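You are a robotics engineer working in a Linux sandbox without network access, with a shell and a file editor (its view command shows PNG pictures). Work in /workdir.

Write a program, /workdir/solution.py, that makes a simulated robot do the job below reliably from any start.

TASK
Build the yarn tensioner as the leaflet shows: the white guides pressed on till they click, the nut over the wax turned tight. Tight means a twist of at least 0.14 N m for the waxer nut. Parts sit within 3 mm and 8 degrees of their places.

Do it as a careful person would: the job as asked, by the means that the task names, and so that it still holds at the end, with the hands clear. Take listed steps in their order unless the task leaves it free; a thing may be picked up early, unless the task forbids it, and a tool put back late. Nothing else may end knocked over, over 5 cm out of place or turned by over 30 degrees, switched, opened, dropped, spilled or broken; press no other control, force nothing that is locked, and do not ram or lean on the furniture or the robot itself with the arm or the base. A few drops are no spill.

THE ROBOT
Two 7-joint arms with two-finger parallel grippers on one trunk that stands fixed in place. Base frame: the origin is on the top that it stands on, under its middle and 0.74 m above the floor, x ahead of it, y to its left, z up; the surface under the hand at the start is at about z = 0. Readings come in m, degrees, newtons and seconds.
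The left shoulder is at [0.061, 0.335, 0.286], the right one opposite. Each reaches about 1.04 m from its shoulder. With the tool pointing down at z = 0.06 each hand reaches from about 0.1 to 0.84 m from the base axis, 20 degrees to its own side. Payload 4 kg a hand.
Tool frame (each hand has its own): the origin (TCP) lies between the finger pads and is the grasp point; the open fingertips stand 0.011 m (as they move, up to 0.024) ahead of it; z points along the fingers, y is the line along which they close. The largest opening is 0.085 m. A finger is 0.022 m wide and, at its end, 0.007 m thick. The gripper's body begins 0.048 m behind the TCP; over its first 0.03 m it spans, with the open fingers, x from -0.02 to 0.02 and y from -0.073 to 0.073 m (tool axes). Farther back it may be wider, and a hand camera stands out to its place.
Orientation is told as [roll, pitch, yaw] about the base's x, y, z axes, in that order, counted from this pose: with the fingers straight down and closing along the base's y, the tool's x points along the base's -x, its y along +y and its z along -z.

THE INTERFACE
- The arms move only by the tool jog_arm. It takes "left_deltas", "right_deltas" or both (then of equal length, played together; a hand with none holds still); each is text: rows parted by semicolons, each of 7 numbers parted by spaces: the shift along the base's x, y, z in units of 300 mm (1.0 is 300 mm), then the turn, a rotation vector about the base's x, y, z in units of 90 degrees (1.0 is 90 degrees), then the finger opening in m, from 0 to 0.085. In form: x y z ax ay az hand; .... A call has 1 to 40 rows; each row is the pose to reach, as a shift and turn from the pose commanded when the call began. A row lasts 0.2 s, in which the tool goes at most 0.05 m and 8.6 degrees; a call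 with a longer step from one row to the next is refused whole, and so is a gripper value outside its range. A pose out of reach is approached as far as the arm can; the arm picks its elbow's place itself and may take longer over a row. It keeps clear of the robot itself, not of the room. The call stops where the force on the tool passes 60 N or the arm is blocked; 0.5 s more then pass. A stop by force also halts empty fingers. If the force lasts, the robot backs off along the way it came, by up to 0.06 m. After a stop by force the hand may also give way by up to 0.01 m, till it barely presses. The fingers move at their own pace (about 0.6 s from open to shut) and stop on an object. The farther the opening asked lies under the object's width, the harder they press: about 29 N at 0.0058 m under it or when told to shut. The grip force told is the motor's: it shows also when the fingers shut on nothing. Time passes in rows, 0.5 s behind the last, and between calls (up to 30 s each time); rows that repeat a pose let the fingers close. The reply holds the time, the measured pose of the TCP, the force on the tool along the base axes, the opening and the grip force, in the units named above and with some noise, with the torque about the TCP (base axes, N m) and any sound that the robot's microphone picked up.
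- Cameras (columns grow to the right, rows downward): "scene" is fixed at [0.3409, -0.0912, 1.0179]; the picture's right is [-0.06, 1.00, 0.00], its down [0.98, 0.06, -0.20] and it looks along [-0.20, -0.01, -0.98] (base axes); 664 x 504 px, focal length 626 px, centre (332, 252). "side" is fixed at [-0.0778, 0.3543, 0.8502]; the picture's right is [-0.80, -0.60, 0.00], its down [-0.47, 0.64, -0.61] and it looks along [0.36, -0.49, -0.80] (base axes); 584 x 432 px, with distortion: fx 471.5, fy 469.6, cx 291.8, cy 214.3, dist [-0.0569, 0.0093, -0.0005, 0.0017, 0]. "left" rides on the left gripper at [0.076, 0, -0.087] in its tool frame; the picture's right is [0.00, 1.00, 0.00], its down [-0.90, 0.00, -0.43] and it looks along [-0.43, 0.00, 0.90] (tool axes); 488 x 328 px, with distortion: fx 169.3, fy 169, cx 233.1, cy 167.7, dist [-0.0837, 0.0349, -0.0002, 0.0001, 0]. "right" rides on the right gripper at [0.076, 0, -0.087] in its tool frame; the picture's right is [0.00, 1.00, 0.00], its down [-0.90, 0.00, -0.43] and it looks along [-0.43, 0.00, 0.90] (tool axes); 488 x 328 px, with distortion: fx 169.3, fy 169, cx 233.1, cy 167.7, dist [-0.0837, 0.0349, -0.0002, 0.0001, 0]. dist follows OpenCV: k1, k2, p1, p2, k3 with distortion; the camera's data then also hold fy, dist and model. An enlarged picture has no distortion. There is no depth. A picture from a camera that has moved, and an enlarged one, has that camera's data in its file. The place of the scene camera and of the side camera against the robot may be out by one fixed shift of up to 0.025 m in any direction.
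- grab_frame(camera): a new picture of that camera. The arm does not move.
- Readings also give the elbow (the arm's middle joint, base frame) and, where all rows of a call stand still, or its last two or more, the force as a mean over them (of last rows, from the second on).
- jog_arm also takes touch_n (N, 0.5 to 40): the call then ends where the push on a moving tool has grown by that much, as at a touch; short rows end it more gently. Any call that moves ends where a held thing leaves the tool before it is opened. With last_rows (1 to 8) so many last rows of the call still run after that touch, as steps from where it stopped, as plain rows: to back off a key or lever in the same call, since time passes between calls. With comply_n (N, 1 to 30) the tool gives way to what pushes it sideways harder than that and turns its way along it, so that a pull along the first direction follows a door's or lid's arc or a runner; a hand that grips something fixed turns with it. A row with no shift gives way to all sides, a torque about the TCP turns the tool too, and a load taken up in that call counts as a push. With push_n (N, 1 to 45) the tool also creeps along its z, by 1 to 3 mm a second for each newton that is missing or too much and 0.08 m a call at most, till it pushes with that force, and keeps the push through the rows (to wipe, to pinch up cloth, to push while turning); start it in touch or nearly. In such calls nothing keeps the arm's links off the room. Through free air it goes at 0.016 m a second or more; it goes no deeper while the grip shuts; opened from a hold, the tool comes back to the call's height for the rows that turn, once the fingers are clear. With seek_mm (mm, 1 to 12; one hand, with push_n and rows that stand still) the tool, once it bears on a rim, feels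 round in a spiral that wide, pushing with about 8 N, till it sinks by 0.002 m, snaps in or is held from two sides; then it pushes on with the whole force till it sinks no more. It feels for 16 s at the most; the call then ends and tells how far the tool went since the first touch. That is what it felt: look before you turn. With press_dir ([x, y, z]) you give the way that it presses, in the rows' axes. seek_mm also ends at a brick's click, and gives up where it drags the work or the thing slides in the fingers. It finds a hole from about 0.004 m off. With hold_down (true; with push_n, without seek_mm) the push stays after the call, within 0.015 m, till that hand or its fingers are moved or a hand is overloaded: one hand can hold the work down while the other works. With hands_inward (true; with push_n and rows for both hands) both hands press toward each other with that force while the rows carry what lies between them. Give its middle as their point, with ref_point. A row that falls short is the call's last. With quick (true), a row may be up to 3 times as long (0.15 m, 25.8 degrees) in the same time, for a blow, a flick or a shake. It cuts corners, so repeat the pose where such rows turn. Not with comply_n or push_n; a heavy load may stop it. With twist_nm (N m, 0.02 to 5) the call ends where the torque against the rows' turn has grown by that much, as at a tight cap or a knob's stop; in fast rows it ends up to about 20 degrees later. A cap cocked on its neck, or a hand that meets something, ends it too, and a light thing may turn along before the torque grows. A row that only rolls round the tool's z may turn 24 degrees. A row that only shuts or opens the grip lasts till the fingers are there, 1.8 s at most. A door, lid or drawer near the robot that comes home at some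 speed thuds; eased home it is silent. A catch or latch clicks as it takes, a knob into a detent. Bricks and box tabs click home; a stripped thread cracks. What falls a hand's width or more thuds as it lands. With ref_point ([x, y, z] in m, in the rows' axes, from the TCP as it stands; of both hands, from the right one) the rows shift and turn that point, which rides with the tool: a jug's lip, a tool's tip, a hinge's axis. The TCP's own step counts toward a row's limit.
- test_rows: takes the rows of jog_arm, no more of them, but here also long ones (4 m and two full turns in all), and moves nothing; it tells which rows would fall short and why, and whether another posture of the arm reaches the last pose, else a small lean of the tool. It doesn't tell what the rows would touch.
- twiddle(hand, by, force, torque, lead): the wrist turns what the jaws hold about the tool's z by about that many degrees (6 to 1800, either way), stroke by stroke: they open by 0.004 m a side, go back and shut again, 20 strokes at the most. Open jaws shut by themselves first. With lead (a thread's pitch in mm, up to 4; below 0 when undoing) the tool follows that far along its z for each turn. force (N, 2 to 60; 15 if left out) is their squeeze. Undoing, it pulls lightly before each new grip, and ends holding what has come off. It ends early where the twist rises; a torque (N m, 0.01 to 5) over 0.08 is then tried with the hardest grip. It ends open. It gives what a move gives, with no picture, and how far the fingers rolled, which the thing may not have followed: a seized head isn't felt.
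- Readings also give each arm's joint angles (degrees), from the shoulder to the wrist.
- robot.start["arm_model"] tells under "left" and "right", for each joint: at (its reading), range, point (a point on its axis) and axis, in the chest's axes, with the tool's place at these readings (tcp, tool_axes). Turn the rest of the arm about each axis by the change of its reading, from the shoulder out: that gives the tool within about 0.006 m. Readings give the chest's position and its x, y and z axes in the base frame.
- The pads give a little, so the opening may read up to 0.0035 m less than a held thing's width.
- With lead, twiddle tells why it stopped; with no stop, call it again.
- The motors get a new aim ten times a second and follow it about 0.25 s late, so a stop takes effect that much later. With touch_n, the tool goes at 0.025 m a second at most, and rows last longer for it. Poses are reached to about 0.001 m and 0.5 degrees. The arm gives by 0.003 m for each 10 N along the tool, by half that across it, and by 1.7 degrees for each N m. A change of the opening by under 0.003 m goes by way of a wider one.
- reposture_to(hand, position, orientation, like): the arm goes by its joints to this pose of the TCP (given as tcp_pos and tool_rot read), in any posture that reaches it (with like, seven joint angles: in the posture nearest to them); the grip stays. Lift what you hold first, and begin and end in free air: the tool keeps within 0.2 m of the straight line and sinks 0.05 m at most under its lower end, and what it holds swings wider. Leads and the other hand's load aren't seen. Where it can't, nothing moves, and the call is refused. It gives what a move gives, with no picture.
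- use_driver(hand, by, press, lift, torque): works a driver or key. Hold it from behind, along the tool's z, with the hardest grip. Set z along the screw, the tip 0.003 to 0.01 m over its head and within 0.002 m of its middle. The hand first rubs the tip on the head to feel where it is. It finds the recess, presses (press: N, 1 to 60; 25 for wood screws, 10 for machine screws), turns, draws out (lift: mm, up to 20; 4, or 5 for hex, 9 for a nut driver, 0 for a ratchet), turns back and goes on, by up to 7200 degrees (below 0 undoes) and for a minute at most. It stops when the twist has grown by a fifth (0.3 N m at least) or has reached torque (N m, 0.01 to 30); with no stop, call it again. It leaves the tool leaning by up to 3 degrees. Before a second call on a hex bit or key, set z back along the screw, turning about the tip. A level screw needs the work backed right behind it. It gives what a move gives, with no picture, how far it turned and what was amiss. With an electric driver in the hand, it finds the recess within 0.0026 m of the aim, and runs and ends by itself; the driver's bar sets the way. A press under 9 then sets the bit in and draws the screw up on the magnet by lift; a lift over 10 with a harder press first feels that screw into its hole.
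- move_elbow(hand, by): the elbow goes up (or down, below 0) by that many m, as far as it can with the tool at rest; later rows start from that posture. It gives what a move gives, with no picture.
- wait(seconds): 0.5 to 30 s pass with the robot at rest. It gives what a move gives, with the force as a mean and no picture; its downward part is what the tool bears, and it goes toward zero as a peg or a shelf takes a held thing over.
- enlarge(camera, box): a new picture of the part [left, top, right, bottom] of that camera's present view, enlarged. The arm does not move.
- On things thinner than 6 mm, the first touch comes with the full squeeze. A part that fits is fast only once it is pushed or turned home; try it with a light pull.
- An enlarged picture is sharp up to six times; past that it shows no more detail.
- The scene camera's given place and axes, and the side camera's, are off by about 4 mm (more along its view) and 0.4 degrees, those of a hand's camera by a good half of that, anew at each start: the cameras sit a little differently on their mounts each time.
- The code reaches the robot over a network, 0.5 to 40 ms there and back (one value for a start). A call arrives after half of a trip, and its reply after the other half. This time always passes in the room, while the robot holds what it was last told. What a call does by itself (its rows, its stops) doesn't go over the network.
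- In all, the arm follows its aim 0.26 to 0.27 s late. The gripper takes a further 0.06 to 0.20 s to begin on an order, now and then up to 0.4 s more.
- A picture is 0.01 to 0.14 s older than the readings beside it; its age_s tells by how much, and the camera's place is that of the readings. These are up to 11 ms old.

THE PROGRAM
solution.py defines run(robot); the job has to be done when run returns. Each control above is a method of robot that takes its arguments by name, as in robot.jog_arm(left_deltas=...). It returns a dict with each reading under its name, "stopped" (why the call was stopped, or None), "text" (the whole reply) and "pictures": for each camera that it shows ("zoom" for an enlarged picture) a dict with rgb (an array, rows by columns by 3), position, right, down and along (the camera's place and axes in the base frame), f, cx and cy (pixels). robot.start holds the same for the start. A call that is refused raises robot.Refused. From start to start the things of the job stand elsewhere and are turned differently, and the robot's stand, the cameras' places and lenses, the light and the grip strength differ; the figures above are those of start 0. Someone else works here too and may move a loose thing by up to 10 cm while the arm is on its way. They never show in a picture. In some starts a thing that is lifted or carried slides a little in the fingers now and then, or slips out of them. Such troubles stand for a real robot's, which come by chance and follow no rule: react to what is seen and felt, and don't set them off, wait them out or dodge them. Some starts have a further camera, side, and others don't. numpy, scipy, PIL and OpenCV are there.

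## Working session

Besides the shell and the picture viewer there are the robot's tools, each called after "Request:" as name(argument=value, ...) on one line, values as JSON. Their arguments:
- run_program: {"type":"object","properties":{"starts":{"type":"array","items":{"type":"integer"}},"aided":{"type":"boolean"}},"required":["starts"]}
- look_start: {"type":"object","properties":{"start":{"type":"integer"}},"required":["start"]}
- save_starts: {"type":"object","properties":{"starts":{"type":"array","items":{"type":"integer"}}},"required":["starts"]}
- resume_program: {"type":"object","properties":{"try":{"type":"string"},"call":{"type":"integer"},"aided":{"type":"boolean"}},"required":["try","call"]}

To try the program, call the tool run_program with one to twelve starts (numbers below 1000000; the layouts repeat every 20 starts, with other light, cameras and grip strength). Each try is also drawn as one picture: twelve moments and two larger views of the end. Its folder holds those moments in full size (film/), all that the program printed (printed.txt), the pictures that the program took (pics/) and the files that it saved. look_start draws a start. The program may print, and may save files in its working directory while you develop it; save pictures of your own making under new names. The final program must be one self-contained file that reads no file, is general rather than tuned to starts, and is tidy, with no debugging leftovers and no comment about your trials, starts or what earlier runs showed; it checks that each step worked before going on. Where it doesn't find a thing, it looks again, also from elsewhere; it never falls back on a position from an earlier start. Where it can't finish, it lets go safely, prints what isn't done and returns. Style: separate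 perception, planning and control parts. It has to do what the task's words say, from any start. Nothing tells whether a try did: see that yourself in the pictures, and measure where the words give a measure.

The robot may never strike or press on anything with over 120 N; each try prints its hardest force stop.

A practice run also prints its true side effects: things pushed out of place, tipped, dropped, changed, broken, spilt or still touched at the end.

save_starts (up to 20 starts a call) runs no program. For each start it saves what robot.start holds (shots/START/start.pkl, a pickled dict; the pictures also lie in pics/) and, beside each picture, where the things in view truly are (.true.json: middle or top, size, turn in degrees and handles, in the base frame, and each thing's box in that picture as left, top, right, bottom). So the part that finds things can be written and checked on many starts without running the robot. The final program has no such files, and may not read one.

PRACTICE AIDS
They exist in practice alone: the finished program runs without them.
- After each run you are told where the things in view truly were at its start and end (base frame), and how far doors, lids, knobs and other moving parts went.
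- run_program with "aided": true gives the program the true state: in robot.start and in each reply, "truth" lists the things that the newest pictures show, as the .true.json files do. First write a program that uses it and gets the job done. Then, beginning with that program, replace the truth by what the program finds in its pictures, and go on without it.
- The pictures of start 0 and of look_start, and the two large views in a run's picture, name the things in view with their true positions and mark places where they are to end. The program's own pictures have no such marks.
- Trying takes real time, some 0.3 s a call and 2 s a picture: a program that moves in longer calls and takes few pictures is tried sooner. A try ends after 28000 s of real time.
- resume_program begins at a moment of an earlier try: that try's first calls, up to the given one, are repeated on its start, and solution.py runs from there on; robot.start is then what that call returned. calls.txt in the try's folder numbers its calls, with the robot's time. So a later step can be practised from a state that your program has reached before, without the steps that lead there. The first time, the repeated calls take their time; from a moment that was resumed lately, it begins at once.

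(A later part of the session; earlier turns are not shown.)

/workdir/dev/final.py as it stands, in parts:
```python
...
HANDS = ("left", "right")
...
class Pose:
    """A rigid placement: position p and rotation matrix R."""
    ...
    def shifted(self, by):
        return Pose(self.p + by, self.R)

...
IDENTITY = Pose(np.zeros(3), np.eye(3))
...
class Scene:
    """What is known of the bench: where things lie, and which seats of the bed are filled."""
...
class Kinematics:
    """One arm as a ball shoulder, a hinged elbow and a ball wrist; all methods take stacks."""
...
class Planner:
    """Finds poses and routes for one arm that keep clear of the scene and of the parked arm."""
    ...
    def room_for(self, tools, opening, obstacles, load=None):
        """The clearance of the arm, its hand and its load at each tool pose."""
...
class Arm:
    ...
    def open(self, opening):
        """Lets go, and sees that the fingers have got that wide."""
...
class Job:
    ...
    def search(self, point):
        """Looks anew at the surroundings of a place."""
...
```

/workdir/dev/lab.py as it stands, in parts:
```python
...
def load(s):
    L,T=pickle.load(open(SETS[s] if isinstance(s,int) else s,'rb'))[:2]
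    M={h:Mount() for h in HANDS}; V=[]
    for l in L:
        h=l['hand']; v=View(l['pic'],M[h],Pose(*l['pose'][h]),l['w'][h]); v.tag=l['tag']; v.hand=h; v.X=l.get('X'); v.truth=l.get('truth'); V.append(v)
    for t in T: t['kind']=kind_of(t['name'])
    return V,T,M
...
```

```bash
cd /workdir/dev; cat d_view.py d_find.py
```

```text
# ======================================================================================
# Perception
# ======================================================================================

def nudged(pose, twist):
    """The pose shifted by twist[:3] and turned about its own origin by twist[3:] (radians)."""
    return Pose(pose.p + twist[:3], Rotation.from_rotvec(twist[3:]).as_matrix() @ pose.R)


def twist_between(old, new):
    return np.concatenate([new.p - old.p, Rotation.from_matrix(new.R @ old.R.T).as_rotvec()])


def leeway(shift, rotation, R=np.eye(3)):
    """The information matrix of a pose known to so many mm and degrees along the axes R."""
    weights = 1 / np.concatenate([np.multiply(shift, MM * np.ones(3)),
                                  np.radians(rotation) * np.ones(3)]) ** 2
    axes = np.kron(np.eye(2), R)
    return axes @ np.diag(weights) @ axes.T


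@dataclass
class Mount:
    """What is known of a hand camera: how it sits off its given place, in its own axes, and
    what colour the bench has in its pictures."""
    error: np.ndarray = field(default_factory=lambda: np.zeros(6))
    information: np.ndarray = field(default_factory=lambda: leeway(2.0, 0.22))
    bench: np.ndarray = field(default_factory=lambda: np.zeros(3))


def camera_pose(picture):
    axes = np.column_stack([picture[name] for name in ("right", "down", "along")])
    return Pose(np.array(picture["position"]), Rotation.from_matrix(axes).as_matrix())


class View:
    """One undistorted picture of a hand camera, with the pose of the hand that took it."""

    def __init__(self, picture, mount, tool, opening):
        self.rgb, self.mount, self.tool = picture["rgb"], mount, tool
        self.fingers = finger_blocks(opening)
        self.f, self.centre = picture["f"], np.array([picture["cx"], picture["cy"]]) - 0.5
        self.given = camera_pose(picture)
        self.tones = cv2.GaussianBlur(self.rgb.astype(np.float32) + 30, (0, 0), 0.7)

    @property
    def camera(self):
        return self.given @ nudged(Pose(np.zeros(3), np.eye(3)), self.mount.error)

    def project(self, points):
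        local = self.camera.local(points)
        return self.centre + self.f * local[..., :2] / np.maximum(local[..., 2:], 1e-6)

    def pixel_size(self, points):
        """The length that a pixel spans at these points."""
        return np.abs(self.camera.local(points)[..., 2]) / self.f

    def sees(self, points, border=2):
        """Whether the points lie in the picture and not behind the fingers."""
        pixels, size = self.project(points), np.array(self.rgb.shape[1::-1]) - 1
        seen = np.all((pixels > border) & (pixels < size - border), axis=-1)
        local, eye = self.tool.local(points[seen]), self.tool.local(self.camera.p)
        seen[seen] = ~np.any([block.hides(local, eye, 1.2 * MM) for block in self.fingers], axis=0)
        return seen

    def tones_at(self, pixels):
        """Colours, lifted a little off black, at a two-dimensional array of pixels."""
        return cv2.remap(self.tones, pixels.astype(np.float32), None, cv2.INTER_LINEAR,
                         borderMode=cv2.BORDER_REPLICATE)


class EdgeSearch:
    """The picture edges found across a shape's predicted edges, up to reach to either side."""
    STEP, FAINT, PLAIN = 0.5, 0.004, 0.025

    def __init__(self, view, shape, pose, reach, screens=()):
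        camera = view.camera
        points, directions, lengths = shape.edges(pose.local(camera.p))
        points, directions = pose.apply(points), directions @ pose.R.T
        seen = view.sees(points)
        for other, at in screens:
            seen[seen] = ~other.hides(at.local(points[seen]), at.local(camera.p))
        self.points, self.weights = points[seen], lengths[seen] / shape.spacing
        self.share = lengths[seen].sum() / max(lengths.sum(), 1e-9)
        if not seen.any():
            return
        local = camera.local(self.points)
        sheet = np.cross(local, directions[seen] @ camera.R)
        sheet /= np.maximum(np.linalg.norm(sheet[:, :2], axis=1, keepdims=True), 1e-12)
        self.pixel = local[:, 2] / view.f
        self.by_pose = np.hstack([sheet @ camera.R.T,
                                  np.cross(self.points - pose.p, sheet @ camera.R.T)])
        self.by_mount = -np.hstack([sheet, np.cross(local, sheet)])
        self.pixels, self.across = view.project(self.points), sheet[:, :2]
        self._find_edges(view, reach / self.pixel.min() + 3)

    def _find_edges(self, view, span):
        steps = np.arange(-span, span, self.STEP)
        line = self.pixels[:, None] + steps[:, None] * self.across[:, None]
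        along = self.across[:, None, ::-1] * [-1, 1]
        before, on, after = (view.tones_at(line + 1.2 * k * along) for k in (-1, 0, 1))
        slope = np.gradient(before + on + after, axis=1) / (3 * self.STEP)
        slope, skew = (np.sqrt(np.mean(g ** 2, axis=2)) for g in (slope, (after - before) / 2.4))
        left, middle, right = slope[:, :-2], slope[:, 1:-1], slope[:, 2:]
        strength = np.maximum((slope - 1.5 * skew) / on.mean(axis=2) - self.FAINT, 0)[:, 1:-1]
        peak = (middle > left) & (middle >= right)
        self.strength = peak * strength / (strength + self.PLAIN)
        nudge = peak * 0.5 * (left - right) / np.minimum(left - 2 * middle + right, -1e-9)
        self.offsets = (steps[1:-1] + self.STEP * nudge) * self.pixel[:, None]

    def pull(self, moved, blur):
        """Each point's remaining offset to the edges near it, its support, and its spread."""
        blur = np.hypot(blur, 0.5 * self.pixel)
        gaps = self.offsets - moved[:, None]
        votes = self.strength * np.exp(-0.5 * (gaps / blur[:, None]) ** 2)
        total = votes.sum(axis=1)
        return (votes * gaps).sum(axis=1) / (total + 1e-9), total / (total + 0.15), blur


@dataclass
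class Fit:
    """A pose fitted to pictures; score tells how much of the shape's outline they show."""
    pose: Pose
    score: float
    information: np.ndarray
    extent: float


def fit_edges(shape, pose, views, known, blurs=(1.5, 0.7, 0.3), screens=(), calibrate=False):
    """Moves the shape from pose till its edges lie on those of the pictures.

    known is the information matrix of the first pose; blurs (mm) tell how far off an edge is
    looked for in each pass; screens are (shape, pose) pairs that hide things behind them. With
    calibrate, the mounts of the cameras are fitted as well."""
    mounts = list({id(v.mount): v.mount for v in views}.values()) if calibrate else []
    first, errors = pose, [mount.error for mount in mounts]
    prior = block_diag(known, *(mount.information for mount in mounts))
    for blur in np.array(blurs) * MM:
        searches = [(v, EdgeSearch(v, shape, pose, 3 * blur, screens)) for v in views]
        searches = [(s, np.hstack([s.by_pose, *(s.by_mount * (m is v.mount) for m in mounts)]))
                    for v, s in searches if len(s.points)]
        if not searches:
            return Fit(first, 0.0, known, 0.0)
        drift = np.concatenate([twist_between(first, pose),
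                                *(m.error - e for m, e in zip(mounts, errors))])
        step = np.zeros(len(prior))
        for narrowing in np.geomspace(1, 0.6, 8):
            information, gradient, found = prior.copy(), -prior @ (drift + step), 0.0
            for search, slopes in searches:
                gaps, support, spread = search.pull(slopes @ step, blur * narrowing)
                weights = search.weights * support / (2 * spread) ** 2
                information += slopes.T @ (weights[:, None] * slopes)
                gradient += slopes.T @ (weights * gaps)
                found += search.weights @ support
            step += 1.4 * np.linalg.solve(information, gradient)
        pose = nudged(pose, step[:6])
        for i, mount in enumerate(mounts, 1):
            mount.error = mount.error + step[6 * i:6 * i + 6]
    spread = np.linalg.inv(information)
    for i, mount in enumerate(mounts, 1):
        mount.information = np.linalg.inv(spread[6 * i:6 * i + 6, 6 * i:6 * i + 6])
    return Fit(pose, found / sum(s.weights.sum() for s, _ in searches),
               np.linalg.inv(spread[:6, :6]), sum(s.share for s, _ in searches))


HOLE_SHADE = 0.12


def colour_of(tones):
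    """Lightness, redness and blueness, as logarithms."""
    red, green, blue = np.moveaxis(np.log(np.maximum(tones, 1.0)), -1, 0)
    return np.stack([(red + green + blue) / 3, red - green, blue - green], axis=-1)


def likeness(colours, reference):
    """From 0 to 1, how well colours suit a (mean, spread) pair."""
    mean, spread = np.array(reference, np.float32)
    return 1 / (1 + (np.sum(((colours - mean) / spread) ** 2, axis=-1) / 6) ** 2)


def learn_bench_colour(views):
    """Takes the commonest colour in these pictures of one camera for the bench's."""
    views[0].mount.bench = np.median(
        np.concatenate([colour_of(v.tones[::4, ::4]).reshape(-1, 3) for v in views]), axis=0)


def ridges(image, half):
    """What remains of an image where straight lines, 2 * half cells long, fit under it."""
    ends = np.round(half * heading(np.arange(0, 180, 10))[:, :2]).astype(int)
    lines = [cv2.line(np.zeros((2 * half + 1,) * 2, np.uint8), half + end, half - end, 1)
             for end in ends]
    return np.max([cv2.morphologyEx(image, cv2.MORPH_OPEN, line) for line in lines], axis=0)


class Map:
    """Pictures laid flat on a level plane over the bench; rows run along y, columns along x."""
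    CORNER, CELL, SIZE = np.array([-0.08, -0.8]), 2 * MM, (420, 800)

    def __init__(self, views, height):
        self.height = height
        self.layers = [self._lay_flat(view) for view in views]
        self.weight = sum(weight for _, weight in self.layers)

    def _lay_flat(self, view):
        camera = view.camera
        lens = np.array([[view.f, 0, view.centre[0]], [0, view.f, view.centre[1]], [0, 0, 1]])
        rows, columns = np.mgrid[:view.rgb.shape[0]:4, :view.rgb.shape[1]:4] + 1.5
        rays = unit(np.dstack([columns, rows, np.ones_like(rows)]) @ np.linalg.inv(lens).T
                    @ camera.R.T)
        quality = view.sees(camera.p + 0.3 * rays) * np.maximum(-rays[..., 2] - 0.4, 0) ** 2
        quality = cv2.resize(cv2.erode(quality.astype(np.float32), None), view.rgb.shape[1::-1])
        warp = lens @ camera.R.T @ np.column_stack([
            [self.CELL, 0, 0], [0, self.CELL, 0], [*self.CORNER, self.height] - camera.p])
        fine = max(self.CELL * view.f / camera.p[2] / 3, 0.3)
        colours = colour_of(cv2.GaussianBlur(view.tones, (0, 0), fine)) - view.mount.bench
        colours, weight = (cv2.warpPerspective(image.astype(np.float32), warp, self.SIZE,
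                                               flags=cv2.INTER_LINEAR | cv2.WARP_INVERSE_MAP)
                           for image in (colours, quality))
        return (colours * (weight[..., None] > 0)).astype(np.float16), weight

    def place(self, cell):
        return np.array([*(self.CORNER + self.CELL * np.asarray(cell)), self.height])

    def mean(self, measure):
        """A measure of the colours, averaged over the pictures that show each place."""
        total = sum(measure(colours.astype(np.float32)) * weight for colours, weight in self.layers)
        return total / (self.weight + 1e-4)

    def rectangles(self, block, colour, count, yaws=range(0, 180, 3)):
        """The poses at which the block's footprint best fills a patch of that colour."""
        seen = (self.weight > 1e-3).astype(np.float32)
        image = cv2.resize(np.dstack([seen * self.mean(lambda c: likeness(c, colour)), seen]),
                           None, fx=0.5, fy=0.5, interpolation=cv2.INTER_AREA)
        inner = np.round(block.half[:2] / self.CELL / 2).astype(int) * 2 + 1
        found, side = [], 460
        for yaw in yaws:
            R = turn(UP, yaw)[:2, :2]
            warp = np.column_stack([R, np.array(image.shape[1::-1]) / 2 - R @ [side / 2, side / 2]])
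            turned = cv2.warpAffine(image, warp, (side, side),
                                    flags=cv2.INTER_LINEAR | cv2.WARP_INVERSE_MAP)
            inside, whole = (cv2.boxFilter(turned, -1, tuple(map(int, size)), normalize=False)
                             for size in (inner, inner + 8))
            score = (inside[..., 0] / (0.7 * inside[..., 1] + 0.3 * inner.prod())
                     - (whole - inside)[..., 0] / ((whole - inside)[..., 1] + 20))
            for _ in range(count):
                _, best, _, cell = cv2.minMaxLoc(score)
                middle = self.place(2 * warp @ [*cell, 1] + 0.5) * [1, 1, 0]
                found.append((best, Pose(middle, turn(UP, yaw))))
                cv2.ellipse(score, cell, tuple(map(int, inner)), 0, 0, 360, -1, -1)
        chosen = []
        for score, pose in sorted(found, key=lambda item: -item[0]):
            if score > 0.2 and all(np.any(np.abs(other.local(pose.p)[:2]) > 1.8 * block.half[:2])
                                   for other in chosen):
                chosen.append(pose)
        return [pose.shifted(-pose.R @ (block.middle * [1, 1, 0])) for pose in chosen[:count]]

    def spots(self):
        """The places where something stands out from its surroundings, as a blob or by detail."""
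        places = []
        for size, cap, blur, least in ((35, 0.4, 3, 0.07), (9, 0.15, 4, 0.013)):
            def contrast(colours):
                coded = np.clip(128 + colours * [110, 220, 220], 0, 255).astype(np.uint8)
                apart = cv2.absdiff(coded, cv2.medianBlur(coded, size)).astype(np.float32) / 110
                return np.clip(np.linalg.norm(apart, axis=2) - 0.02, 0, cap)

            salience = cv2.GaussianBlur(self.mean(contrast), (0, 0), blur)
            salience -= 0.8 * ridges(salience, 20)
            peaks = (salience >= cv2.dilate(salience, np.ones((11, 11)))) & (salience > least)
            for cell in np.argwhere(peaks)[np.argsort(-salience[peaks])]:
                place = self.place(cell[::-1])
                if all(np.linalg.norm(place - other) > 10 * MM for other in places):
                    places.append(place)
        return places


def best_views(views, point, count):
    """The pictures that show a place whole and most sharply."""
    around = point + 0.028 * heading(np.arange(0, 360, 45))
    cost = [v.pixel_size(point) / max(unit(v.camera.p - point)[2], 0.1)
            / (v.sees(around).mean() + 1e-3) ** 4 for v in views]
    return [views[i] for i in np.argsort(cost)[:count] if views[i].sees(point[None])[0]]


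class Patch:
    """The edges round a point, as a camera aimed at that point would show them."""
    PIXEL, HALF, REACH, BINS = 0.9 * MM, 48, 17, 8

    def __init__(self, view, point):
        self.eye, self.point = view.camera.p, point
        self.R = frame_about(point - self.eye)
        across = np.arange(-self.HALF, self.HALF + 1) * self.PIXEL
        places = point + np.dstack(np.meshgrid(across, across)) @ self.R[:, :2].T
        fine = max(0.4 * self.PIXEL / view.pixel_size(point), 0.3)
        tones = cv2.remap(cv2.GaussianBlur(view.tones, (0, 0), fine),
                          view.project(places).astype(np.float32), None, cv2.INTER_LINEAR,
                          borderMode=cv2.BORDER_REPLICATE)
        self.colours = colour_of(tones) - view.mount.bench
        down, right = np.gradient(np.log(tones), axis=(0, 1))
        slopes = np.array([np.sqrt(np.mean((c * right + s * down) ** 2, axis=2))
                           for c, s, _ in heading(np.arange(self.BINS) * 180 / self.BINS)])
        slopes = np.maximum(slopes - 1.2 * np.roll(slopes, self.BINS // 2, axis=0) - 0.008, 0)
        edges = (view.sees(places) * slopes / (slopes + 0.04)).astype(np.float32)
        self.windows = sliding_window_view(edges, (2 * self.REACH + 1,) * 2, axis=(1, 2))

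    @classmethod
    @lru_cache(maxsize=None)
    def templates(cls, kind):
        """The kind's outline for all directions of its axis, in the patch's axes and pixels."""
        axes, outlines, eye = [], [], np.array([0, 0, -0.3])
        for slant in np.arange(0, 91 if kind.reversible else 181, 10):
            R = turn([0, 1, 0], 180 - slant)
            points, directions, lengths = kind.shape.edges(R.T @ eye)
            picks = np.searchsorted(np.cumsum(lengths), np.linspace(0, 0.99 * lengths.sum(), 100))
            points, directions = points[picks] @ R.T, directions[picks] @ R.T
            points = points / (1 - points[:, 2:] / eye[2]) / cls.PIXEL
            count = int(32 * np.sin(np.radians(slant))) + 1
            for spin in turn(UP, np.arange(count) * 360 / count):
                x, y, _ = (directions @ spin.T).T
                bins = np.round(np.arctan2(x, -y) / np.pi * cls.BINS).astype(int) % cls.BINS
                x, y, _ = np.round(points @ spin.T).astype(int).T + cls.HALF - cls.REACH
                axes.append(spin @ R[:, 2])
                outlines.append((bins, y, x))
        return np.array(axes), outlines

    def suits(self, kind):
        """Whether enough of the patch's middle has the kind's colour."""
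        middle = slice(self.HALF - 14, self.HALF + 15)
        return np.mean(likeness(self.colours[middle, middle], kind.colour) > 0.5) > 0.1

    def match(self, kind):
        """For each direction of the kind's axis: the axis, the best place and its score."""
        axes, outlines = self.templates(kind)
        scores = np.array([self.windows[outline].mean(axis=0) for outline in outlines])
        best = scores.reshape(len(scores), -1).argmax(axis=1)
        shifts = np.column_stack(np.unravel_index(best, scores.shape[1:])[::-1]) - self.REACH
        axes = axes @ self.R.T
        if kind.reversible:
            axes *= np.where(axes[:, 2:] < 0, -1, 1)
        return axes, self.point + self.PIXEL * shifts @ self.R[:, :2].T, scores.max(axis=(1, 2))


def colour_match(part, views):
    """From 0 to 1, how much of the part's surface has the kind's colour in the pictures."""
    kind, pose, shares = part.kind, part.pose, []
    for view in views:
        skin = kind.skin[::3][~kind.shape.hides(kind.skin[::3], pose.local(view.camera.p))]
        points = pose.apply(0.85 * skin)
        points = points[view.sees(points)]
        if len(points):
            colours = colour_of(view.tones_at(view.project(points)[None])) - view.mount.bench
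            shares.append(likeness(colours, kind.colour).mean())
    return np.mean(shares) if shares else 0.0


def hole_at_foot(pose, views):
    """Above zero if the pictures show a guide's hole at its foot, below zero if at its head."""
    evidence, circle = 0.0, heading(np.arange(0, 360, 30))
    for view, end in product(views, (-1, 1)):
        middle = pose.p + end * GUIDE.body.top * pose.axis
        facing = end * pose.axis @ unit(view.camera.p - middle)
        if facing > 0.25 and view.sees(middle[None])[0]:
            rings = middle + np.multiply.outer([1.7 * MM, 5.8 * MM], circle @ pose.R.T)
            inner, outer = np.median(colour_of(view.tones_at(view.project(rings)))[..., 0], axis=1)
            evidence -= end * facing * np.clip((outer - inner) / HOLE_SHADE - 1, -1, 1)
    return evidence


def squared(pose, views):
    """The wax roll's pose, spun till its x axis runs along a side of its square hole."""
    fits = [fit_edges(WAX_HOLE, pose @ spun(spin), views, leeway(0.5, (0.5, 0.5, 8), pose.R),
                      (0.6, 0.3, 0.2)) for spin in range(-45, 45, 15)]
    best = max(fits, key=lambda fit: fit.score)
    return Pose(pose.p, frame_about(pose.axis, best.pose.R[:, 0]))


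def fit_loose(kind, pose, views):
    """Fits a part that rests on something; a nearly upright or level axis is taken to be so."""
    known = leeway((5, 5, 2), 0.2 if pose.axis[2] == 1 else 10)
    fit = fit_edges(kind.shape, pose, views, known, (1.6, 0.8))
    axis, slack = fit.pose.axis, 6.0
    if abs(axis[2]) > np.cos(np.radians(7)):
        axis, slack = np.sign(axis[2]) * UP, 0.2
    elif abs(axis[2]) < np.sin(np.radians(6)):
        axis, slack = unit(axis * [1, 1, 0]), (0.2, 5, 0.2)
    if kind.reversible and axis[2] < 0 or kind is GUIDE and hole_at_foot(fit.pose, views) < -0.2:
        axis = -axis
    pose = Pose(fit.pose.p, frame_about(axis, UP if abs(axis[2]) < 0.9 else None))
    known = leeway(2.0, slack, pose.R[:, [1, 0, 2]])
    return fit_edges(kind.shape, pose, views, known, (0.7, 0.35))


def plausibility(part, scene):
    """About 1 for a part that can lie like that; less if it would float, sink in or topple."""
    gaps = clearance(scene.obstacles(but=part), part.skin[:, None]) + 1.3 * MM
    bearing = part.skin[gaps < gaps.min() + 2.5 * MM] - part.pose.p
    overhang = (bearing @ heading(np.arange(0, 360, 20)).T).min(axis=0).max()
    on_bed = BED_PLATE.distance(scene.bed.local(part.pose.p * [1, 1, 0])) < 1 * MM
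    return (np.interp(abs(gaps.min()), [4 * MM, 20 * MM], [1, 0.5])
            * np.interp(overhang, [2 * MM, 6 * MM], [1, 0.8]) * (0.75 if on_bed else 1)
            * np.interp(part.pose.axis[2], [-0.3, -0.2, 0.99, 0.995], [0.9, 1, 1, 1.08]))


def recognise(kind, patch, views, scene):
    """Parts of this kind at the poses that the patch suggests, each with its credibility."""
    axes, places, scores = patch.match(kind)
    upright = np.argmin(angle_between(axes, UP))
    tries = [(UP, places[upright])] if scores[upright] > max(0.55 * scores.max(), 0.12) else []
    for i in np.argsort(-scores):
        if len(tries) == 4 or scores[i] < max(0.8 * scores.max(), 0.15):
            break
        if all(angle_between(axes[i], axis) > (8 if axis is UP else 22) for axis, _ in tries):
            tries.append((axes[i], places[i]))
    for axis, place in tries:
        pose, ray = Pose(place, frame_about(axis)), place - patch.eye
        for _ in range(2):
            pose = pose.shifted(ray * (scene.resting(kind, pose).p - pose.p)[2] / ray[2])
        fit = fit_loose(kind, pose, views)
        part = Part(kind, fit.pose)
        part.credibility = (fit.score * (0.6 + 0.4 * colour_match(part, views))
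                            * plausibility(part, scene))
        yield part


def examine(point, views, scene, kinds, patch_count=1, view_count=3):
    """The likeliest part of these kinds near a point, or None if nothing suggests one."""
    views = best_views(views, point, view_count)
    patches = [Patch(view, point) for view in views]
    found = [part for kind in kinds if any(patch.suits(kind) for patch in patches)
             for patch in patches[:patch_count] for part in recognise(kind, patch, views, scene)]
    return max(found, key=lambda part: part.credibility, default=None)


def find_parts(views, scene):
    """Adds the missing parts that these pictures show to the scene; returns doubtful places."""
    kinds, guesses = [kind for kind in KINDS if scene.missing(kind) > 0], []
    for spot in Map(views, 12 * MM).spots():
        taken = scene.obstacles() + [(part.kind.body, part.pose, 8 * MM)
                                     for part in guesses if part.credibility > 0.5]
        if scene.on_bench(spot) and clearance(taken, spot[None, None] + UP * 7 * MM)[0] > 0:
            part = examine(spot, views, scene, kinds)
            guesses += [part] if part else []
    doubtful = []
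    for part in sorted(guesses, key=lambda guess: -guess.credibility):
        if any(part.overlaps(other) for other in scene.loose):
            continue
        if part.credibility > 0.3 and scene.missing(part.kind) > 0:
            scene.loose.append(part)
        elif all(np.linalg.norm(part.pose.p - place) > 0.02 for place in doubtful):
            doubtful.append(part.pose.p)
    return doubtful


def flat(shift, sink, rotation):
    """The leeway of something that lies flat: mm across, mm in height, degrees about upright."""
    return leeway((shift, shift, sink), (0.2, 0.2, rotation))


def margin_contrast(leaflet, views):
    """How much lighter than their surroundings the leaflet's lower, left and right margins are."""
    page, half, run = leaflet @ LEAFLET_LEAN, LEAFLET_HEM.half[0], np.linspace(0.05, 0.95, 20)
    contrasts = []
    for start, way, outward in (((-half, 0, 0), (2 * half, 0, 0), (0, 0, -1)),
                                ((-half, 0, 0), (0, 0, 0.12), (-1, 0, 0)),
                                ((half, 0, 0), (0, 0, 0.12), (1, 0, 0))):
        pairs = page.apply(start + np.outer(run, way) + np.multiply.outer(
            [[-4 * MM], [8 * MM]], outward))
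        steps = [0.0]
        for view in views:
            seen = pairs[:, view.sees(pairs).all(axis=0)]
            if seen.size:
                inner, outer = colour_of(view.tones_at(view.project(seen)))[..., 0]
                steps.extend(np.clip(inner - outer, -0.3, 0.3))
        contrasts.append(np.mean(steps))
    return sum(contrasts)


def find_leaflet(views):
    """The leaflet's pose, from the white lines that may be its lower margin, or None."""
    poses = [hem.shifted(hem.R @ [across, back, 0])
             for hem in Map(views, 0.0).rectangles(LEAFLET_HEM, PAPER_COLOUR, 5, range(-110, -69))
             for across, back in product(np.arange(-0.06, 0.061, 0.005), (-0.002, 0.002))]
    contrasts = [margin_contrast(pose, views) for pose in poses]
    return poses[np.argmax(contrasts)] if max(contrasts, default=0) > 0.4 else None


def find_boards(views):
    return [fit_edges(Shape(BOARD, spacing=8), pose, best_views(views, pose.p, 6),
                      flat(6, 0.1, 2), (4, 2, 1)).pose
            for pose in Map(views, 9 * MM).rectangles(BOARD, BOARD_COLOUR, 2)]


def find_bed(views, scene):
    """The bed's pose from no knowledge of it, or None."""
    fits = [fit_edges(scene.bed_shape(), pose @ spun(way), best_views(views, pose.p, 4),
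                      flat(8, 0.5, 3), (4, 2, 1))
            for pose in Map(views, PLATE * MM).rectangles(BED_PLATE, BED_COLOUR, 2)
            for way in (0, 180)]
    best = max(fits, key=lambda fit: fit.score, default=None)
    return best.pose if best and best.score > 0.42 else None


def fit_bed(views, scene, screens=(), calibrate=False):
    """Measures the bed near where it was last seen, looking wider if it is not quite there."""
    shape = scene.bed_shape()
    fits = []
    for shift, blurs in ((2, (1.2, 0.6, 0.3)), (10, (4, 2.2, 1.2, 0.6, 0.3))):
        if calibrate and shift < 10:
            continue
        fits.append(fit_edges(shape, scene.bed, views, flat(shift, 1.5, shift / 2), blurs,
                              screens, calibrate))
        if fits[-1].score > 0.55:
            break
    return max(fits, key=lambda fit: fit.score)


def fit_again(part, view, scene):
    """The part's pose as one more picture shows it, or None if it is no longer there."""
    fit = fit_edges(part.kind.shape, part.pose, [view], leeway((1.5, 1.5, 0.8), 0.3),
                    (1.6, 0.8, 0.35), [(scene.bed_shape(), scene.bed)])
    near = np.linalg.norm(fit.pose.p - part.pose.p) < 5 * MM
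    return fit.pose if near and fit.score > 0.4 else None


def between_pads(pose):
    """A pose in the tool frame as the closing pads leave it: in their middle and along them."""
    return Pose(pose.p * [1, 0, 1], turn_between(pose.axis, pose.axis * [1, 0, 1]) @ pose.R)


def fit_held(load, view):
    """Measures a part in the fingers; load has its last known pose in the tool frame.

    If it is not where it was, it is looked for as having slid or swung between the pads."""
    kind, pose = load.kind, view.tool @ load.pose

    def fit_from(start, slide, swing):
        known = leeway((slide, 0.3, 2 * slide), (0.5, swing, 0.5), frame_about(
            start.axis, np.cross(view.tool.R[:, 1], start.axis)))
        return fit_edges(kind.shape, start, [view], known, (1.2, 0.6, 0.3))

    best = fit_from(pose, 0.7, 2.0)
    if best.score < 0.55:
        fits = [fit_from(Pose(pose.p + view.tool.R[:, 0] * across * MM - UP * down * MM,
                              turn(view.tool.R[:, 1], swing) @ pose.R), 2.0, 8.0)
                for across, down, swing in product((-4, 0, 4), (-3, 2, 7), (-15, 0, 15))]
        best = max([best] + [fit for fit in fits if fit.score > best.score + 0.08],
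                   key=lambda fit: fit.score)
    pose = squared(best.pose, [view]) if kind is WAX else best.pose
    return Part(kind, view.tool.inverse() @ pose, best.score)


def find_on_post(seat, views, scene):
    """The seat's part if it sits on its post at any height, else None."""
    screens, found = [(scene.bed_shape(but=seat), scene.bed)], []
    for rise in np.arange(0, seat.travel + 2 * MM, 4 * MM):
        fit = fit_edges(seat.kind.shape, (scene.bed @ seat.pose).shifted(UP * rise), views,
                        leeway((0.5, 0.5, 2.5), (1.5, 1.5, 0.5)), (1.2, 0.6, 0.35), screens)
        part = Part(seat.kind, fit.pose)
        part.credibility = fit.score * (0.6 + 0.4 * colour_match(part, views)) * (
            1.0 if rise else 1.1)
        found.append(part)
    best = max(found, key=lambda part: part.credibility)
    return best if best.credibility > 0.4 else None
```

```bash
cd /workdir; cat dev/ex7.py; cat dev/ed.py; cat tmp/lint.py; cat tmp/t19.py; cat tmp/t39.py; cat tmp/t38.py; cat dev/lab.py
```

```text
import pickle, re
def run(robot):
    job = Job(robot); out = []
    for hand, arm in job.arms.items():
        arm.reposture(job.planners[hand].park)
    shown = 0
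    for hand, arm in job.arms.items():
        side = np.sign(arm.kinematics.shoulder[1])
        for name, centre, bearings in (("mast", [0, 0], (0, 45 * side, 90 * side, -45 * side)),
                                       ("own", arm.kinematics.shoulder[:2], (0, -45 * side, -90 * side, -120 * side)),
                                       ("other", arm.kinematics.shoulder[:2] * [1, -1], (0, 45 * side, 80 * side))):
            if hand == "right" and name != "own": continue
            for bearing in bearings:
                arm.reposture(Pose(np.array([0.25, 0.08 * side, 0.25]), facing(0)))
                b = heading(bearing); c = np.array([*centre, 0.0])
                for z, rel, lean in product((0.03, 0.1), (0, 45, 90, 135, 180, 225, 270, 315), (0, 15, 30, -15)):
                    R = turn(np.cross(UP, b), lean) @ facing(bearing + rel)
                    poses = [Pose(c + b * d + UP * z, R) for d in np.arange(0.19, 0.045, -0.004)]
                    q = job.planners[hand].joints(poses)
                    if not np.all(arm.kinematics.margin(q[:8]) > 3): continue
                    rows = ";".join(" ".join(f"{v:.5f}" for v in (*twist_between(arm.aim, p) / np.repeat([0.3, np.pi / 2], 3), 0.04)) for p in poses)
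                    try: r = robot.test_rows(**{hand + "_deltas": rows}); text = r["text"]
                    except robot.Refused as e: text = "REFUSED " + str(e)
                    if shown < 3: print(name, bearing, z, rel, lean, text[:700]); shown += 1
                    out.append((hand, name, bearing, z, rel, lean, [(p.p, p.R) for p in poses], text))
        arm.reposture(job.planners[hand].park)
    pickle.dump((robot.start["arm_model"], robot.start["chest position"], out), open("probe.pkl", "wb")); print(len(out))
class F:
    def __init__(s,f): s.f='/workdir/dev/'+f; s.s=open(s.f).read()
    def sub(s,a,b):
        assert s.s.count(a)==1,(s.s.count(a),a); s.s=s.s.replace(a,b); s.save(); return s
    def between(s,a,b,new):
        assert s.s.count(a)==1,(s.s.count(a),a)
        i=s.s.index(a); j=s.s.index(b,i) if b else len(s.s); s.s=s.s[:i]+new+s.s[j:]; s.save(); return s
    def save(s): open(s.f,'w').write(s.s)
import ast,builtins,sys
src=open('/workdir/dev/final.py').read(); t=ast.parse(src)
defined=set(dir(builtins)); used={}; attrs=set(); defs=[]
for n in ast.walk(t):
    if isinstance(n,(ast.FunctionDef,ast.ClassDef)): defined.add(n.name); defs.append(n.name)
    elif isinstance(n,ast.arg): defined.add(n.arg)
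    elif isinstance(n,ast.alias): defined.add((n.asname or n.name).split('.')[0]); defs.append((n.asname or n.name))
    elif isinstance(n,ast.ExceptHandler) and n.name: defined.add(n.name)
    elif isinstance(n,ast.Name):
        if isinstance(n.ctx,ast.Load): used[n.id]=n.lineno
        else: defined.add(n.id); defs.append(n.id)
    elif isinstance(n,ast.Attribute): attrs.add(n.attr)
print('undefined',{k:v for k,v in used.items() if k not in defined})
print('unused',sorted({d for d in defs if d not in used and d not in attrs and not d.startswith('_')}))
print('long',[i+1 for i,l in enumerate(src.split('\n')) if len(l)>100])
import os; os.environ['PARTS']='a_geometry b_shapes b_parts d_view d_find c_kin e_plan'
exec(open('/workdir/dev/lab.py').read())
import json
def truth_scene(s):
    T=json.load(open(glob.glob(f'shots/{s}/pics/*scene.true.json')[0])); T=T if isinstance(T,list) else T['things']
    if s in SETS: T=pickle.load(open(SETS[s],'rb'))[1]
    for t in T: t['kind']=kind_of(t['name'])
    sc=scene_of(T)
    for t in T:
        if t['kind'] not in KN: continue
        k=KN[t['kind']]; c=np.array(t['centre'])
        if t['tilt']==0: P=Pose(c,turn(UP,t['yaw']))
        else:
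            Ps=[Pose(c,frame_about(turn(UP,a)@turn([0,1,0],t['tilt'])@UP)) for a in range(0,360,10)]
            P=min(Ps,key=lambda P:abs(sc.resting(k,P).p[2]-c[2]))
            if t['tilt']==90: P=Pose(c,frame_about(heading(t['yaw']+AZ)))
            if s in SETS:
                V,_,M=load(s)
                for h in HANDS: learn_bench_colour([v for v in V if v.hand==h and v.tag=='survey'])
                vs=[v for v in V if v.tag==t['name'] and np.linalg.norm(v.X-t['centre'])<.002] or [v for v in V if v.tag=='survey']
                e=examine(c,vs,sc,[k],3)
                if e: P=Pose(c,e.pose.R)
                if t['tilt']>60: print('  lying',s,t['kind'],c,P.axis,t['yaw'],e and round(e.credibility,2),[b.local(c) for b in sc.boards])
        sc.loose.append(Part(k,P))
    st=pickle.load(open(f'shots/{s}/start.pkl','rb'))
    K={h:Kinematics(st['arm_model'][h],st['chest position']) for h in HANDS}
    import types; return sc,planners_for({h:types.SimpleNamespace(kinematics=K[h]) for h in HANDS},sc)
AZ=0
if __name__=='__main__':
  for s in map(int,sys.argv[1:]):
    sc,pl=truth_scene(s); active='right'; out=[]; t0=time.time()
    for seat in STEPS:
        c=[p for p in sc.loose if p.kind is seat.kind]
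        if not c: out.append('none'); sc.built.append(seat); continue
        part=min(c,key=lambda p:np.linalg.norm(p.pose.p-(sc.bed@seat.pose).p)); t1=time.time()
        tr=plan_fitting(pl,part,seat,active); tag=''
        if not tr: tr=plan_relay(pl,part,seat,active); tag='RELAY'
        if tr:
            active=tr.hand; P=pl[active]; g=part.pose@tr.grasp; w=part.kind.width
            r1=P.route(P.park,before(HOVER)(g),tr.opening); sc.loose.remove(part)
            r2=P.route(g.shifted(UP*LIFT),tr.goal.shifted(UP*(seat.travel+SIGHTING)),w,Part(part.kind,tr.grasp.inverse()))
            out.append('' if tr.cost<3 and r1 and r2 and not tag else f"{tag}{NK[seat.kind]}:{active[0]} {tr.cost:.1f}"+(f" p{angle_between(tr.grasp.axis,-UP):.0f}" if angle_between(tr.grasp.axis,-UP)>1 else '')+('' if r1 else ' NOROUTE1')+('' if r2 else ' NOROUTE2')+(f' {time.time()-t1:.0f}s' if time.time()-t1>5 else ''))
        else: out.append(f'FAIL {NK[seat.kind]} {part.pose.p} {tilt_of(part.pose):.0f} {time.time()-t1:.0f}s'); sc.loose.remove(part)
        sc.built.append(seat)
    print(s,round(time.time()-t0),' | '.join(o for o in out if o),flush=True)
exec(open('dev/lab.py').read())
KIND={k.name:k for k in KINDS}
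def held_items():
    for f in sorted(glob.glob('tmp/held_*.pkl')):
        for e in pickle.load(open(f,'rb')):
            m=Mount(); m.error=e['err']; m.bench=e['bench']; pic=dict(e['pic']); pic['rgb']=cv2.imdecode(pic['rgb'],1)
            e['view']=View(pic,m,Pose(*e['tool']),e['w']); e['k']=KIND[e['kind']]; e['run']=f[-6:-4]; yield e
if __name__=='__main__':
    ims=[]
    for e in held_items():
        if e['cred']<.5:
            v=e['view']; A=v.tool@Pose(*e['prior']); B=v.tool@Pose(*e['res']); print(e['run'],e['call'],e['kind'],e['cred'])
            ims+=[cv2.resize(overlay(v,it,2,(A.p,.035)),(330,330)) for it in ([],[(e['k'].shape,A)])]
    mont(ims,4,'tmp/a.png')
"""collects all fit_held calls of runs into tmp/held_NN.pkl"""
import sys; sys.path.insert(0,'dev'); from replay import *
def collect(d):
    out=[]
    def hook(G):
        f=G['fit_held']
        def g(load,view):
            r=f(load,view); sc=G['_J'][0].scene
            out.append(dict(call=len(G['_LOG']),kind=load.kind.name,prior=(load.pose.p,load.pose.R),res=(r.pose.p,r.pose.R),cred=r.credibility,tool=(view.tool.p,view.tool.R),err=view.mount.error,bench=view.mount.bench,w=G['_J'][0].arm.width,hand=G['_J'][0].arm.hand,pic=G['_LOG'][-1][2]['pictures']['zoom'],bed=(sc.bed.p,sc.bed.R),built=len(sc.built)))
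            return r
        G['fit_held']=g
        G['find_parts0']=G['find_parts']
    replay('runs/'+d,own=True,hook=hook); pickle.dump(out,open(f'tmp/held_{d}.pkl','wb')); print(d,len(out))
for d in sys.argv[1:]: collect(d)
import sys, pickle, time, glob, os
for _f in os.environ.get('PARTS','a_geometry b_shapes b_parts d_view d_find').split():
    if os.path.exists(f'/workdir/dev/{_f}.py'): exec(compile(open(f'/workdir/dev/{_f}.py').read(),_f,'exec'))
np.set_printoptions(precision=2,suppress=True,linewidth=190)
def mont(ims,n,path,scale=1):
    H=max(i.shape[0] for i in ims);W=max(i.shape[1] for i in ims)
    ims=[cv2.copyMakeBorder(i,0,H-i.shape[0],0,W-i.shape[1],0) for i in ims]
    while len(ims)%n: ims.append(np.zeros_like(ims[0]))
    m=np.vstack([np.hstack(ims[k:k+n]) for k in range(0,len(ims),n)])
    if scale!=1: m=cv2.resize(m,None,fx=scale,fy=scale,interpolation=cv2.INTER_AREA if scale<1 else cv2.INTER_CUBIC)
    cv2.imwrite(path,m[...,::-1])
SETS={int(p.split('start')[1].split('/')[0]):p for p in glob.glob('/workdir/runs/00[56]_start*/log.pkl')}
NAME={'steel':'disc','brass':'cup','red':'red','blue':'blue','wax roll':'wax','wax cover':'cover','porcelain':'guide','waxer nut':'nut','tensioner bed':'bed','tensioner leaflet':'leaflet','waxer parts':'board','disc board':'board'}
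def kind_of(n): return next((v for k,v in NAME.items() if n.startswith(k)),n)
def load(s):
    L,T=pickle.load(open(SETS[s] if isinstance(s,int) else s,'rb'))[:2]
    M={h:Mount() for h in HANDS}; V=[]
    for l in L:
        h=l['hand']; v=View(l['pic'],M[h],Pose(*l['pose'][h]),l['w'][h]); v.tag=l['tag']; v.hand=h; v.X=l.get('X'); v.truth=l.get('truth'); V.append(v)
    for t in T: t['kind']=kind_of(t['name'])
    return V,T,M
def bed_truth(T):
    t=[t for t in T if t['kind']=='bed'][0]; return Pose(np.array([*t['centre'][:2],0.]),turn(UP,t['yaw']))
def overlay(v,items,k=2,crop=None,gain=1.0):
    im=cv2.convertScaleAbs(cv2.resize(v.rgb,None,fx=k,fy=k,interpolation=cv2.INTER_CUBIC),alpha=gain)
    for shape,pose in items:
        P=pose.apply(shape.edges(pose.local(v.camera.p))[0]); P=P[v.sees(P)]
        for u in (v.project(P)+.5)*k-.5: cv2.circle(im,tuple(int(x*16) for x in u),12,(255,0,255),-1,cv2.LINE_AA,4)
    if crop is not None:
        X,r=crop; u=(v.project(X)+.5)*k; r=int(r/v.pixel_size(X)*k)
        im=cv2.getRectSubPix(im,(2*r,2*r),(float(u[0]),float(u[1])))
    return im
FLAT=lambda s=10,a=3: leeway((s,s,.01),(.01,.01,a))
KN=dict(guide=GUIDE,disc=DISC,cup=CUP,red=RED,blue=BLUE,wax=WAX,cover=COVER,nut=NUT); NK={v:k for k,v in KN.items()}; SHAPES={k:v.shape for k,v in KN.items()}
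def yaw_of(P): return np.degrees(np.arctan2(P.R[1,0],P.R[0,0]))
def tilt_of(P): return angle_between(P.axis,UP)
def scene_of(T,parts=False):
    sc=Scene([IDENTITY.shifted([.06,y,0]) for y in(.33,-.33)])
    flat=lambda t:Pose(np.array([*t['centre'][:2],0.]),turn(UP,t['yaw']))
    sc.boards=[flat(t) for t in T if t['kind']=='board']; sc.bed=bed_truth(T)
    L=flat([t for t in T if t['kind']=='leaflet'][0]); sc.leaflet=L.shifted(L.R@[0,-.096,0])
    return sc
```

```bash
cd /workdir; cat > tmp/t40.py <<'E'
import os; os.environ['PARTS']='a_geometry b_shapes b_parts d_view d_find c_kin e_plan'
exec(open('/workdir/dev/lab.py').read())
import re
model,chest,out=pickle.load(open('runs/012_start1/probe.pkl','rb'))
K={h:Kinematics(model[h],chest) for h in HANDS}
sc=Scene([IDENTITY.shifted(K[h].shoulder*[1,1,0]) for h in HANDS])
from collections import Counter
print(Counter(re.sub(r'[\d.]+','N',o[-1])[-150:] if 'REF' in o[-1] else tuple(sorted(set(re.findall(r'row \d+: ([^;]*)',o[-1])))) for o in out))
if __name__=='__main__':
  for o in out[:3]+out[100:103]: print(o[:6],o[-1][:600])
E
python tmp/t40.py
```

```text
Counter({("the arm would meet the robot's body",): 316, ('joint 4 at its end (1 is at the shoulder)',): 61, ('the arm would meet the other arm',): 53, (): 15, ('joint 4, 7 at its end (1 is at the shoulder)',): 10, ('joint 7 at its end (1 is at the shoulder)',): 10, ('joint 1, 4, 7 at its end (1 is at the shoulder)',): 2})
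('left', 'mast', 0, 0.03, 0, 0) left hand would fall short: row 33, 34, 35, 36, 37 (row 33: the arm would meet the robot's body; short by 0.007 m and 0.0 degrees; no clear posture reaches the last pose from here; it does with the tool turned by [0.0, 15.0, 0.0] degrees about the base axes)
('left', 'mast', 0, 0.03, 0, 15) every row is in reach
('left', 'mast', 0, 0.03, 0, 30) every row is in reach
('left', 'mast', np.float64(-45.0), 0.1, 0, 15) every row is in reach
('left', 'mast', np.float64(-45.0), 0.1, 0, 30) every row is in reach
('left', 'mast', np.float64(-45.0), 0.1, 0, -15) left hand would fall short: row 29, 30, 31, 32, 33, 34, 35, 36, 37 (row 29: the arm would meet the robot's body; short by 0.005 m and 0.0 degrees; no clear posture reaches the last pose from here; it does with the tool turned by [1.0, 29.0, -5.0] degrees about the base axes)
```

```bash
cd /workdir; cat > tmp/t41.py <<'E'
exec(open('tmp/t40.py').read().split("from collections")[0])
pl={h:Planner(K[h],sc) for h in HANDS}
rows=[]
for hand,name,bearing,z,rel,lean,poses,text in out:
    m=re.search(r'\(row (\d+): ([^;]*); short by ([\d.]+)',text)
    if not m or 'joint' in m.group(2): continue
    i=int(m.group(1))-1; short=float(m.group(3))
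    P=[Pose(*p) for p in poses]
    if i==0: tag='first'
    else: tag=''
    room=pl[hand].room_for([P[max(i-1,0)],P[i]],0.04,sc.room())
    rows.append((hand,name,bearing,z,rel,lean,i,short,room*1e3,m.group(2)[-10:],tag))
for name in('mast','own','other'):
    R=[r for r in rows if r[1]==name]
    print(name,len(R),'room at first failing row pct',np.percentile([r[8][1] for r in R],[0,10,50,75,90,97,100]))
    for r in sorted(R,key=lambda r:-r[8][1])[:25]: print('  ',r[0],r[2],r[3],'rel',r[4],'lean',r[5],'d',190-4*r[6],r[7],r[8],r[9],r[10])
E
python tmp/t41.py
```

```text
mast 115 room at first failing row pct [-83.09 -75.1  -31.48 -20.95  13.23  30.    30.  ]
   left 0 0.1 rel 180 lean 0 d 190 0.017 [30. 30.] bot's body first
   left 0 0.1 rel 180 lean 15 d 186 0.004 [30. 30.] bot's body 
   left -45.0 0.03 rel 225 lean 15 d 190 0.081 [30. 30.] bot's body first
   left -45.0 0.03 rel 225 lean 30 d 190 0.074 [30. 30.] bot's body first
   left -45.0 0.1 rel 180 lean 15 d 190 0.004 [30. 30.] bot's body first
   left -45.0 0.1 rel 225 lean 15 d 190 0.071 [30. 30.] bot's body first
   left -45.0 0.1 rel 225 lean 30 d 190 0.067 [30. 30.] bot's body first
   left -45.0 0.03 rel 225 lean 0 d 190 0.069 [26.82 26.82] bot's body first
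   left -45.0 0.1 rel 180 lean 0 d 190 0.007 [26.44 26.44] bot's body first
   left -45.0 0.1 rel 225 lean 0 d 190 0.061 [26.44 26.44] bot's body first
   left -45.0 0.1 rel 180 lean 30 d 122 0.003 [21.76 17.76] bot's body 
   left 0 0.1 rel 180 lean -15 d 190 0.018 [13.49 13.49] bot's body first
   left -45.0 0.03 rel 180 lean 15 d 166 0.006 [14.88 12.82] bot's body 
   left 45.0 0.1 rel 135 lean -15 d 186 0.005 [16.11 12.68] bot's body 
   left 0 0.03 rel 180 lean 15 d 158 0.003 [8.56 7.15] bot's body 
   left -45.0 0.03 rel 180 lean 0 d 190 0.006 [3.79 3.79] bot's body first
   left 0 0.03 rel 180 lean 0 d 190 0.015 [0.02 0.02] bot's body first
   left 0 0.1 rel 180 lean 30 d 102 0.004 [ 3.29 -0.71] bot's body 
   left -45.0 0.1 rel 180 lean -15 d 190 0.005 [-10.61 -10.61] bot's body first
   left -45.0 0.1 rel 225 lean -15 d 190 0.044 [-10.61 -10.61] bot's body first
   left -45.0 0.03 rel 225 lean -15 d 190 0.047 [-10.69 -10.69] bot's body first
   left -45.0 0.03 rel 135 lean 30 d 82 0.006 [ -9.44 -13.34] bot's body 
   left -45.0 0.03 rel 315 lean 30 d 82 0.006 [ -9.48 -13.38] bot's body 
   left -45.0 0.03 rel 180 lean -15 d 190 0.007 [-14.49 -14.49] bot's body first
   left -45.0 0.03 rel 90 lean 30 d 98 0.004 [-12.92 -15.75] bot's body 
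own 95 room at first failing row pct [-41.63 -22.97  -5.55   0.35  21.35  28.18  28.18]
   left -120.0 0.03 rel 225 lean 30 d 190 0.091 [28.18 28.18] bot's body first
   left -120.0 0.1 rel 225 lean 30 d 190 0.078 [28.18 28.18] bot's body first
   left -120.0 0.1 rel 270 lean 30 d 190 0.096 [28.18 28.18] bot's body first
   left -120.0 0.1 rel 315 lean 30 d 190 0.07 [28.18 28.18] bot's body first
   right 120.0 0.03 rel 135 lean 30 d 190 0.092 [28.09 28.09] bot's body first
   right 120.0 0.1 rel 45 lean 30 d 190 0.07 [28.08 28.08] bot's body first
   right 120.0 0.1 rel 90 lean 30 d 190 0.096 [28.08 28.08] bot's body first
   right 120.0 0.1 rel 135 lean 30 d 190 0.078 [28.08 28.08] bot's body first
   right 120.0 0.1 rel 90 lean 15 d 142 0.004 [28.26 24.26] bot's body 
   left -120.0 0.03 rel 270 lean 30 d 190 0.106 [21.41 21.41] bot's body first
   right 120.0 0.03 rel 90 lean 30 d 190 0.103 [21.27 21.27] bot's body first
   left -120.0 0.1 rel 0 lean 30 d 190 0.071 [20.19 20.19] bot's body first
   right 120.0 0.1 rel 0 lean 30 d 190 0.071 [20.09 20.09] bot's body first
   left -120.0 0.1 rel 135 lean 30 d 190 0.071 [18.82 18.82] bot's body first
   right 120.0 0.1 rel 225 lean 30 d 190 0.07 [18.62 18.62] bot's body first
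   left -120.0 0.03 rel 315 lean 30 d 190 0.086 [13.06 13.06] bot's body first
   left -120.0 0.03 rel 135 lean 30 d 190 0.094 [13.04 13.04] bot's body first
   right 120.0 0.03 rel 45 lean 30 d 190 0.102 [12.89 12.89] bot's body first
   right 120.0 0.03 rel 225 lean 30 d 190 0.087 [12.87 12.87] bot's body first
   left -45.0 0.03 rel 90 lean 30 d 102 0.003 [4.35 0.35] bot's body 
   left 0 0.03 rel 90 lean 30 d 102 0.007 [4.35 0.35] bot's body 
   left 0 0.1 rel 90 lean 30 d 102 0.007 [4.35 0.35] bot's body 
   left -45.0 0.1 rel 90 lean 30 d 102 0.003 [4.35 0.35] bot's body 
   right 45.0 0.03 rel 270 lean 30 d 102 0.004 [4.35 0.35] bot's body 
   right 0 0.03 rel 270 lean 30 d 102 0.007 [4.35 0.35] bot's body 
other 159 room at first failing row pct [-33.66 -25.92 -13.56  -3.87   0.78  29.23  30.  ]
   left 45.0 0.03 rel 90 lean 0 d 178 0.006 [30. 30.] bot's body 
   left 45.0 0.03 rel 135 lean 15 d 190 0.031 [30. 30.] bot's body first
   left 45.0 0.1 rel 90 lean 0 d 190 0.003 [30. 30.] bot's body first
   left 45.0 0.1 rel 135 lean 15 d 190 0.038 [30. 30.] bot's body first
   left 45.0 0.1 rel 135 lean 0 d 190 0.069 [29.23 29.23] bot's body first
   left 45.0 0.03 rel 135 lean 0 d 190 0.074 [29.23 29.23] bot's body first
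   left 45.0 0.1 rel 90 lean -15 d 190 0.043 [17.34 17.34] bot's body first
   left 0 0.03 rel 0 lean 15 d 82 0.007 [7.1  3.11] bot's body 
   left 0 0.1 rel 0 lean 15 d 82 0.007 [7.1  3.11] bot's body 
   left 45.0 0.1 rel 0 lean 15 d 82 0.004 [6.97 2.98] bot's body 
   left 45.0 0.03 rel 0 lean 15 d 82 0.004 [6.97 2.98] bot's body 
   left 0 0.03 rel 0 lean -15 d 190 0.015 [2.83 2.83]  other arm first
   left 0 0.03 rel 45 lean -15 d 190 0.015 [2.83 2.83]  other arm first
   left 0 0.03 rel 270 lean -15 d 190 0.018 [2.83 2.83]  other arm first
   left 0 0.03 rel 315 lean -15 d 190 0.016 [2.83 2.83]  other arm first
   left 45.0 0.03 rel 90 lean -15 d 190 0.052 [2.75 2.75] bot's body first
   left 0 0.03 rel 90 lean 15 d 118 0.003 [4.28 0.28] bot's body 
   left 0 0.1 rel 90 lean 15 d 118 0.003 [4.28 0.28] bot's body 
   left 0 0.03 rel 270 lean 15 d 118 0.003 [4.26 0.26] bot's body 
   left 0 0.1 rel 270 lean 15 d 118 0.003 [4.26 0.26] bot's body 
   left 45.0 0.03 rel 90 lean 30 d 102 0.004 [4.21 0.21] bot's body 
   left 45.0 0.1 rel 90 lean 30 d 102 0.004 [4.21 0.21] bot's body 
   left 45.0 0.03 rel 270 lean 30 d 102 0.004 [4.18 0.18] bot's body 
   left 45.0 0.1 rel 270 lean 30 d 102 0.004 [4.18 0.18] bot's body 
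   left 0 0.03 rel 270 lean 0 d 130 0.003 [ 3.79 -0.21] bot's body 
```

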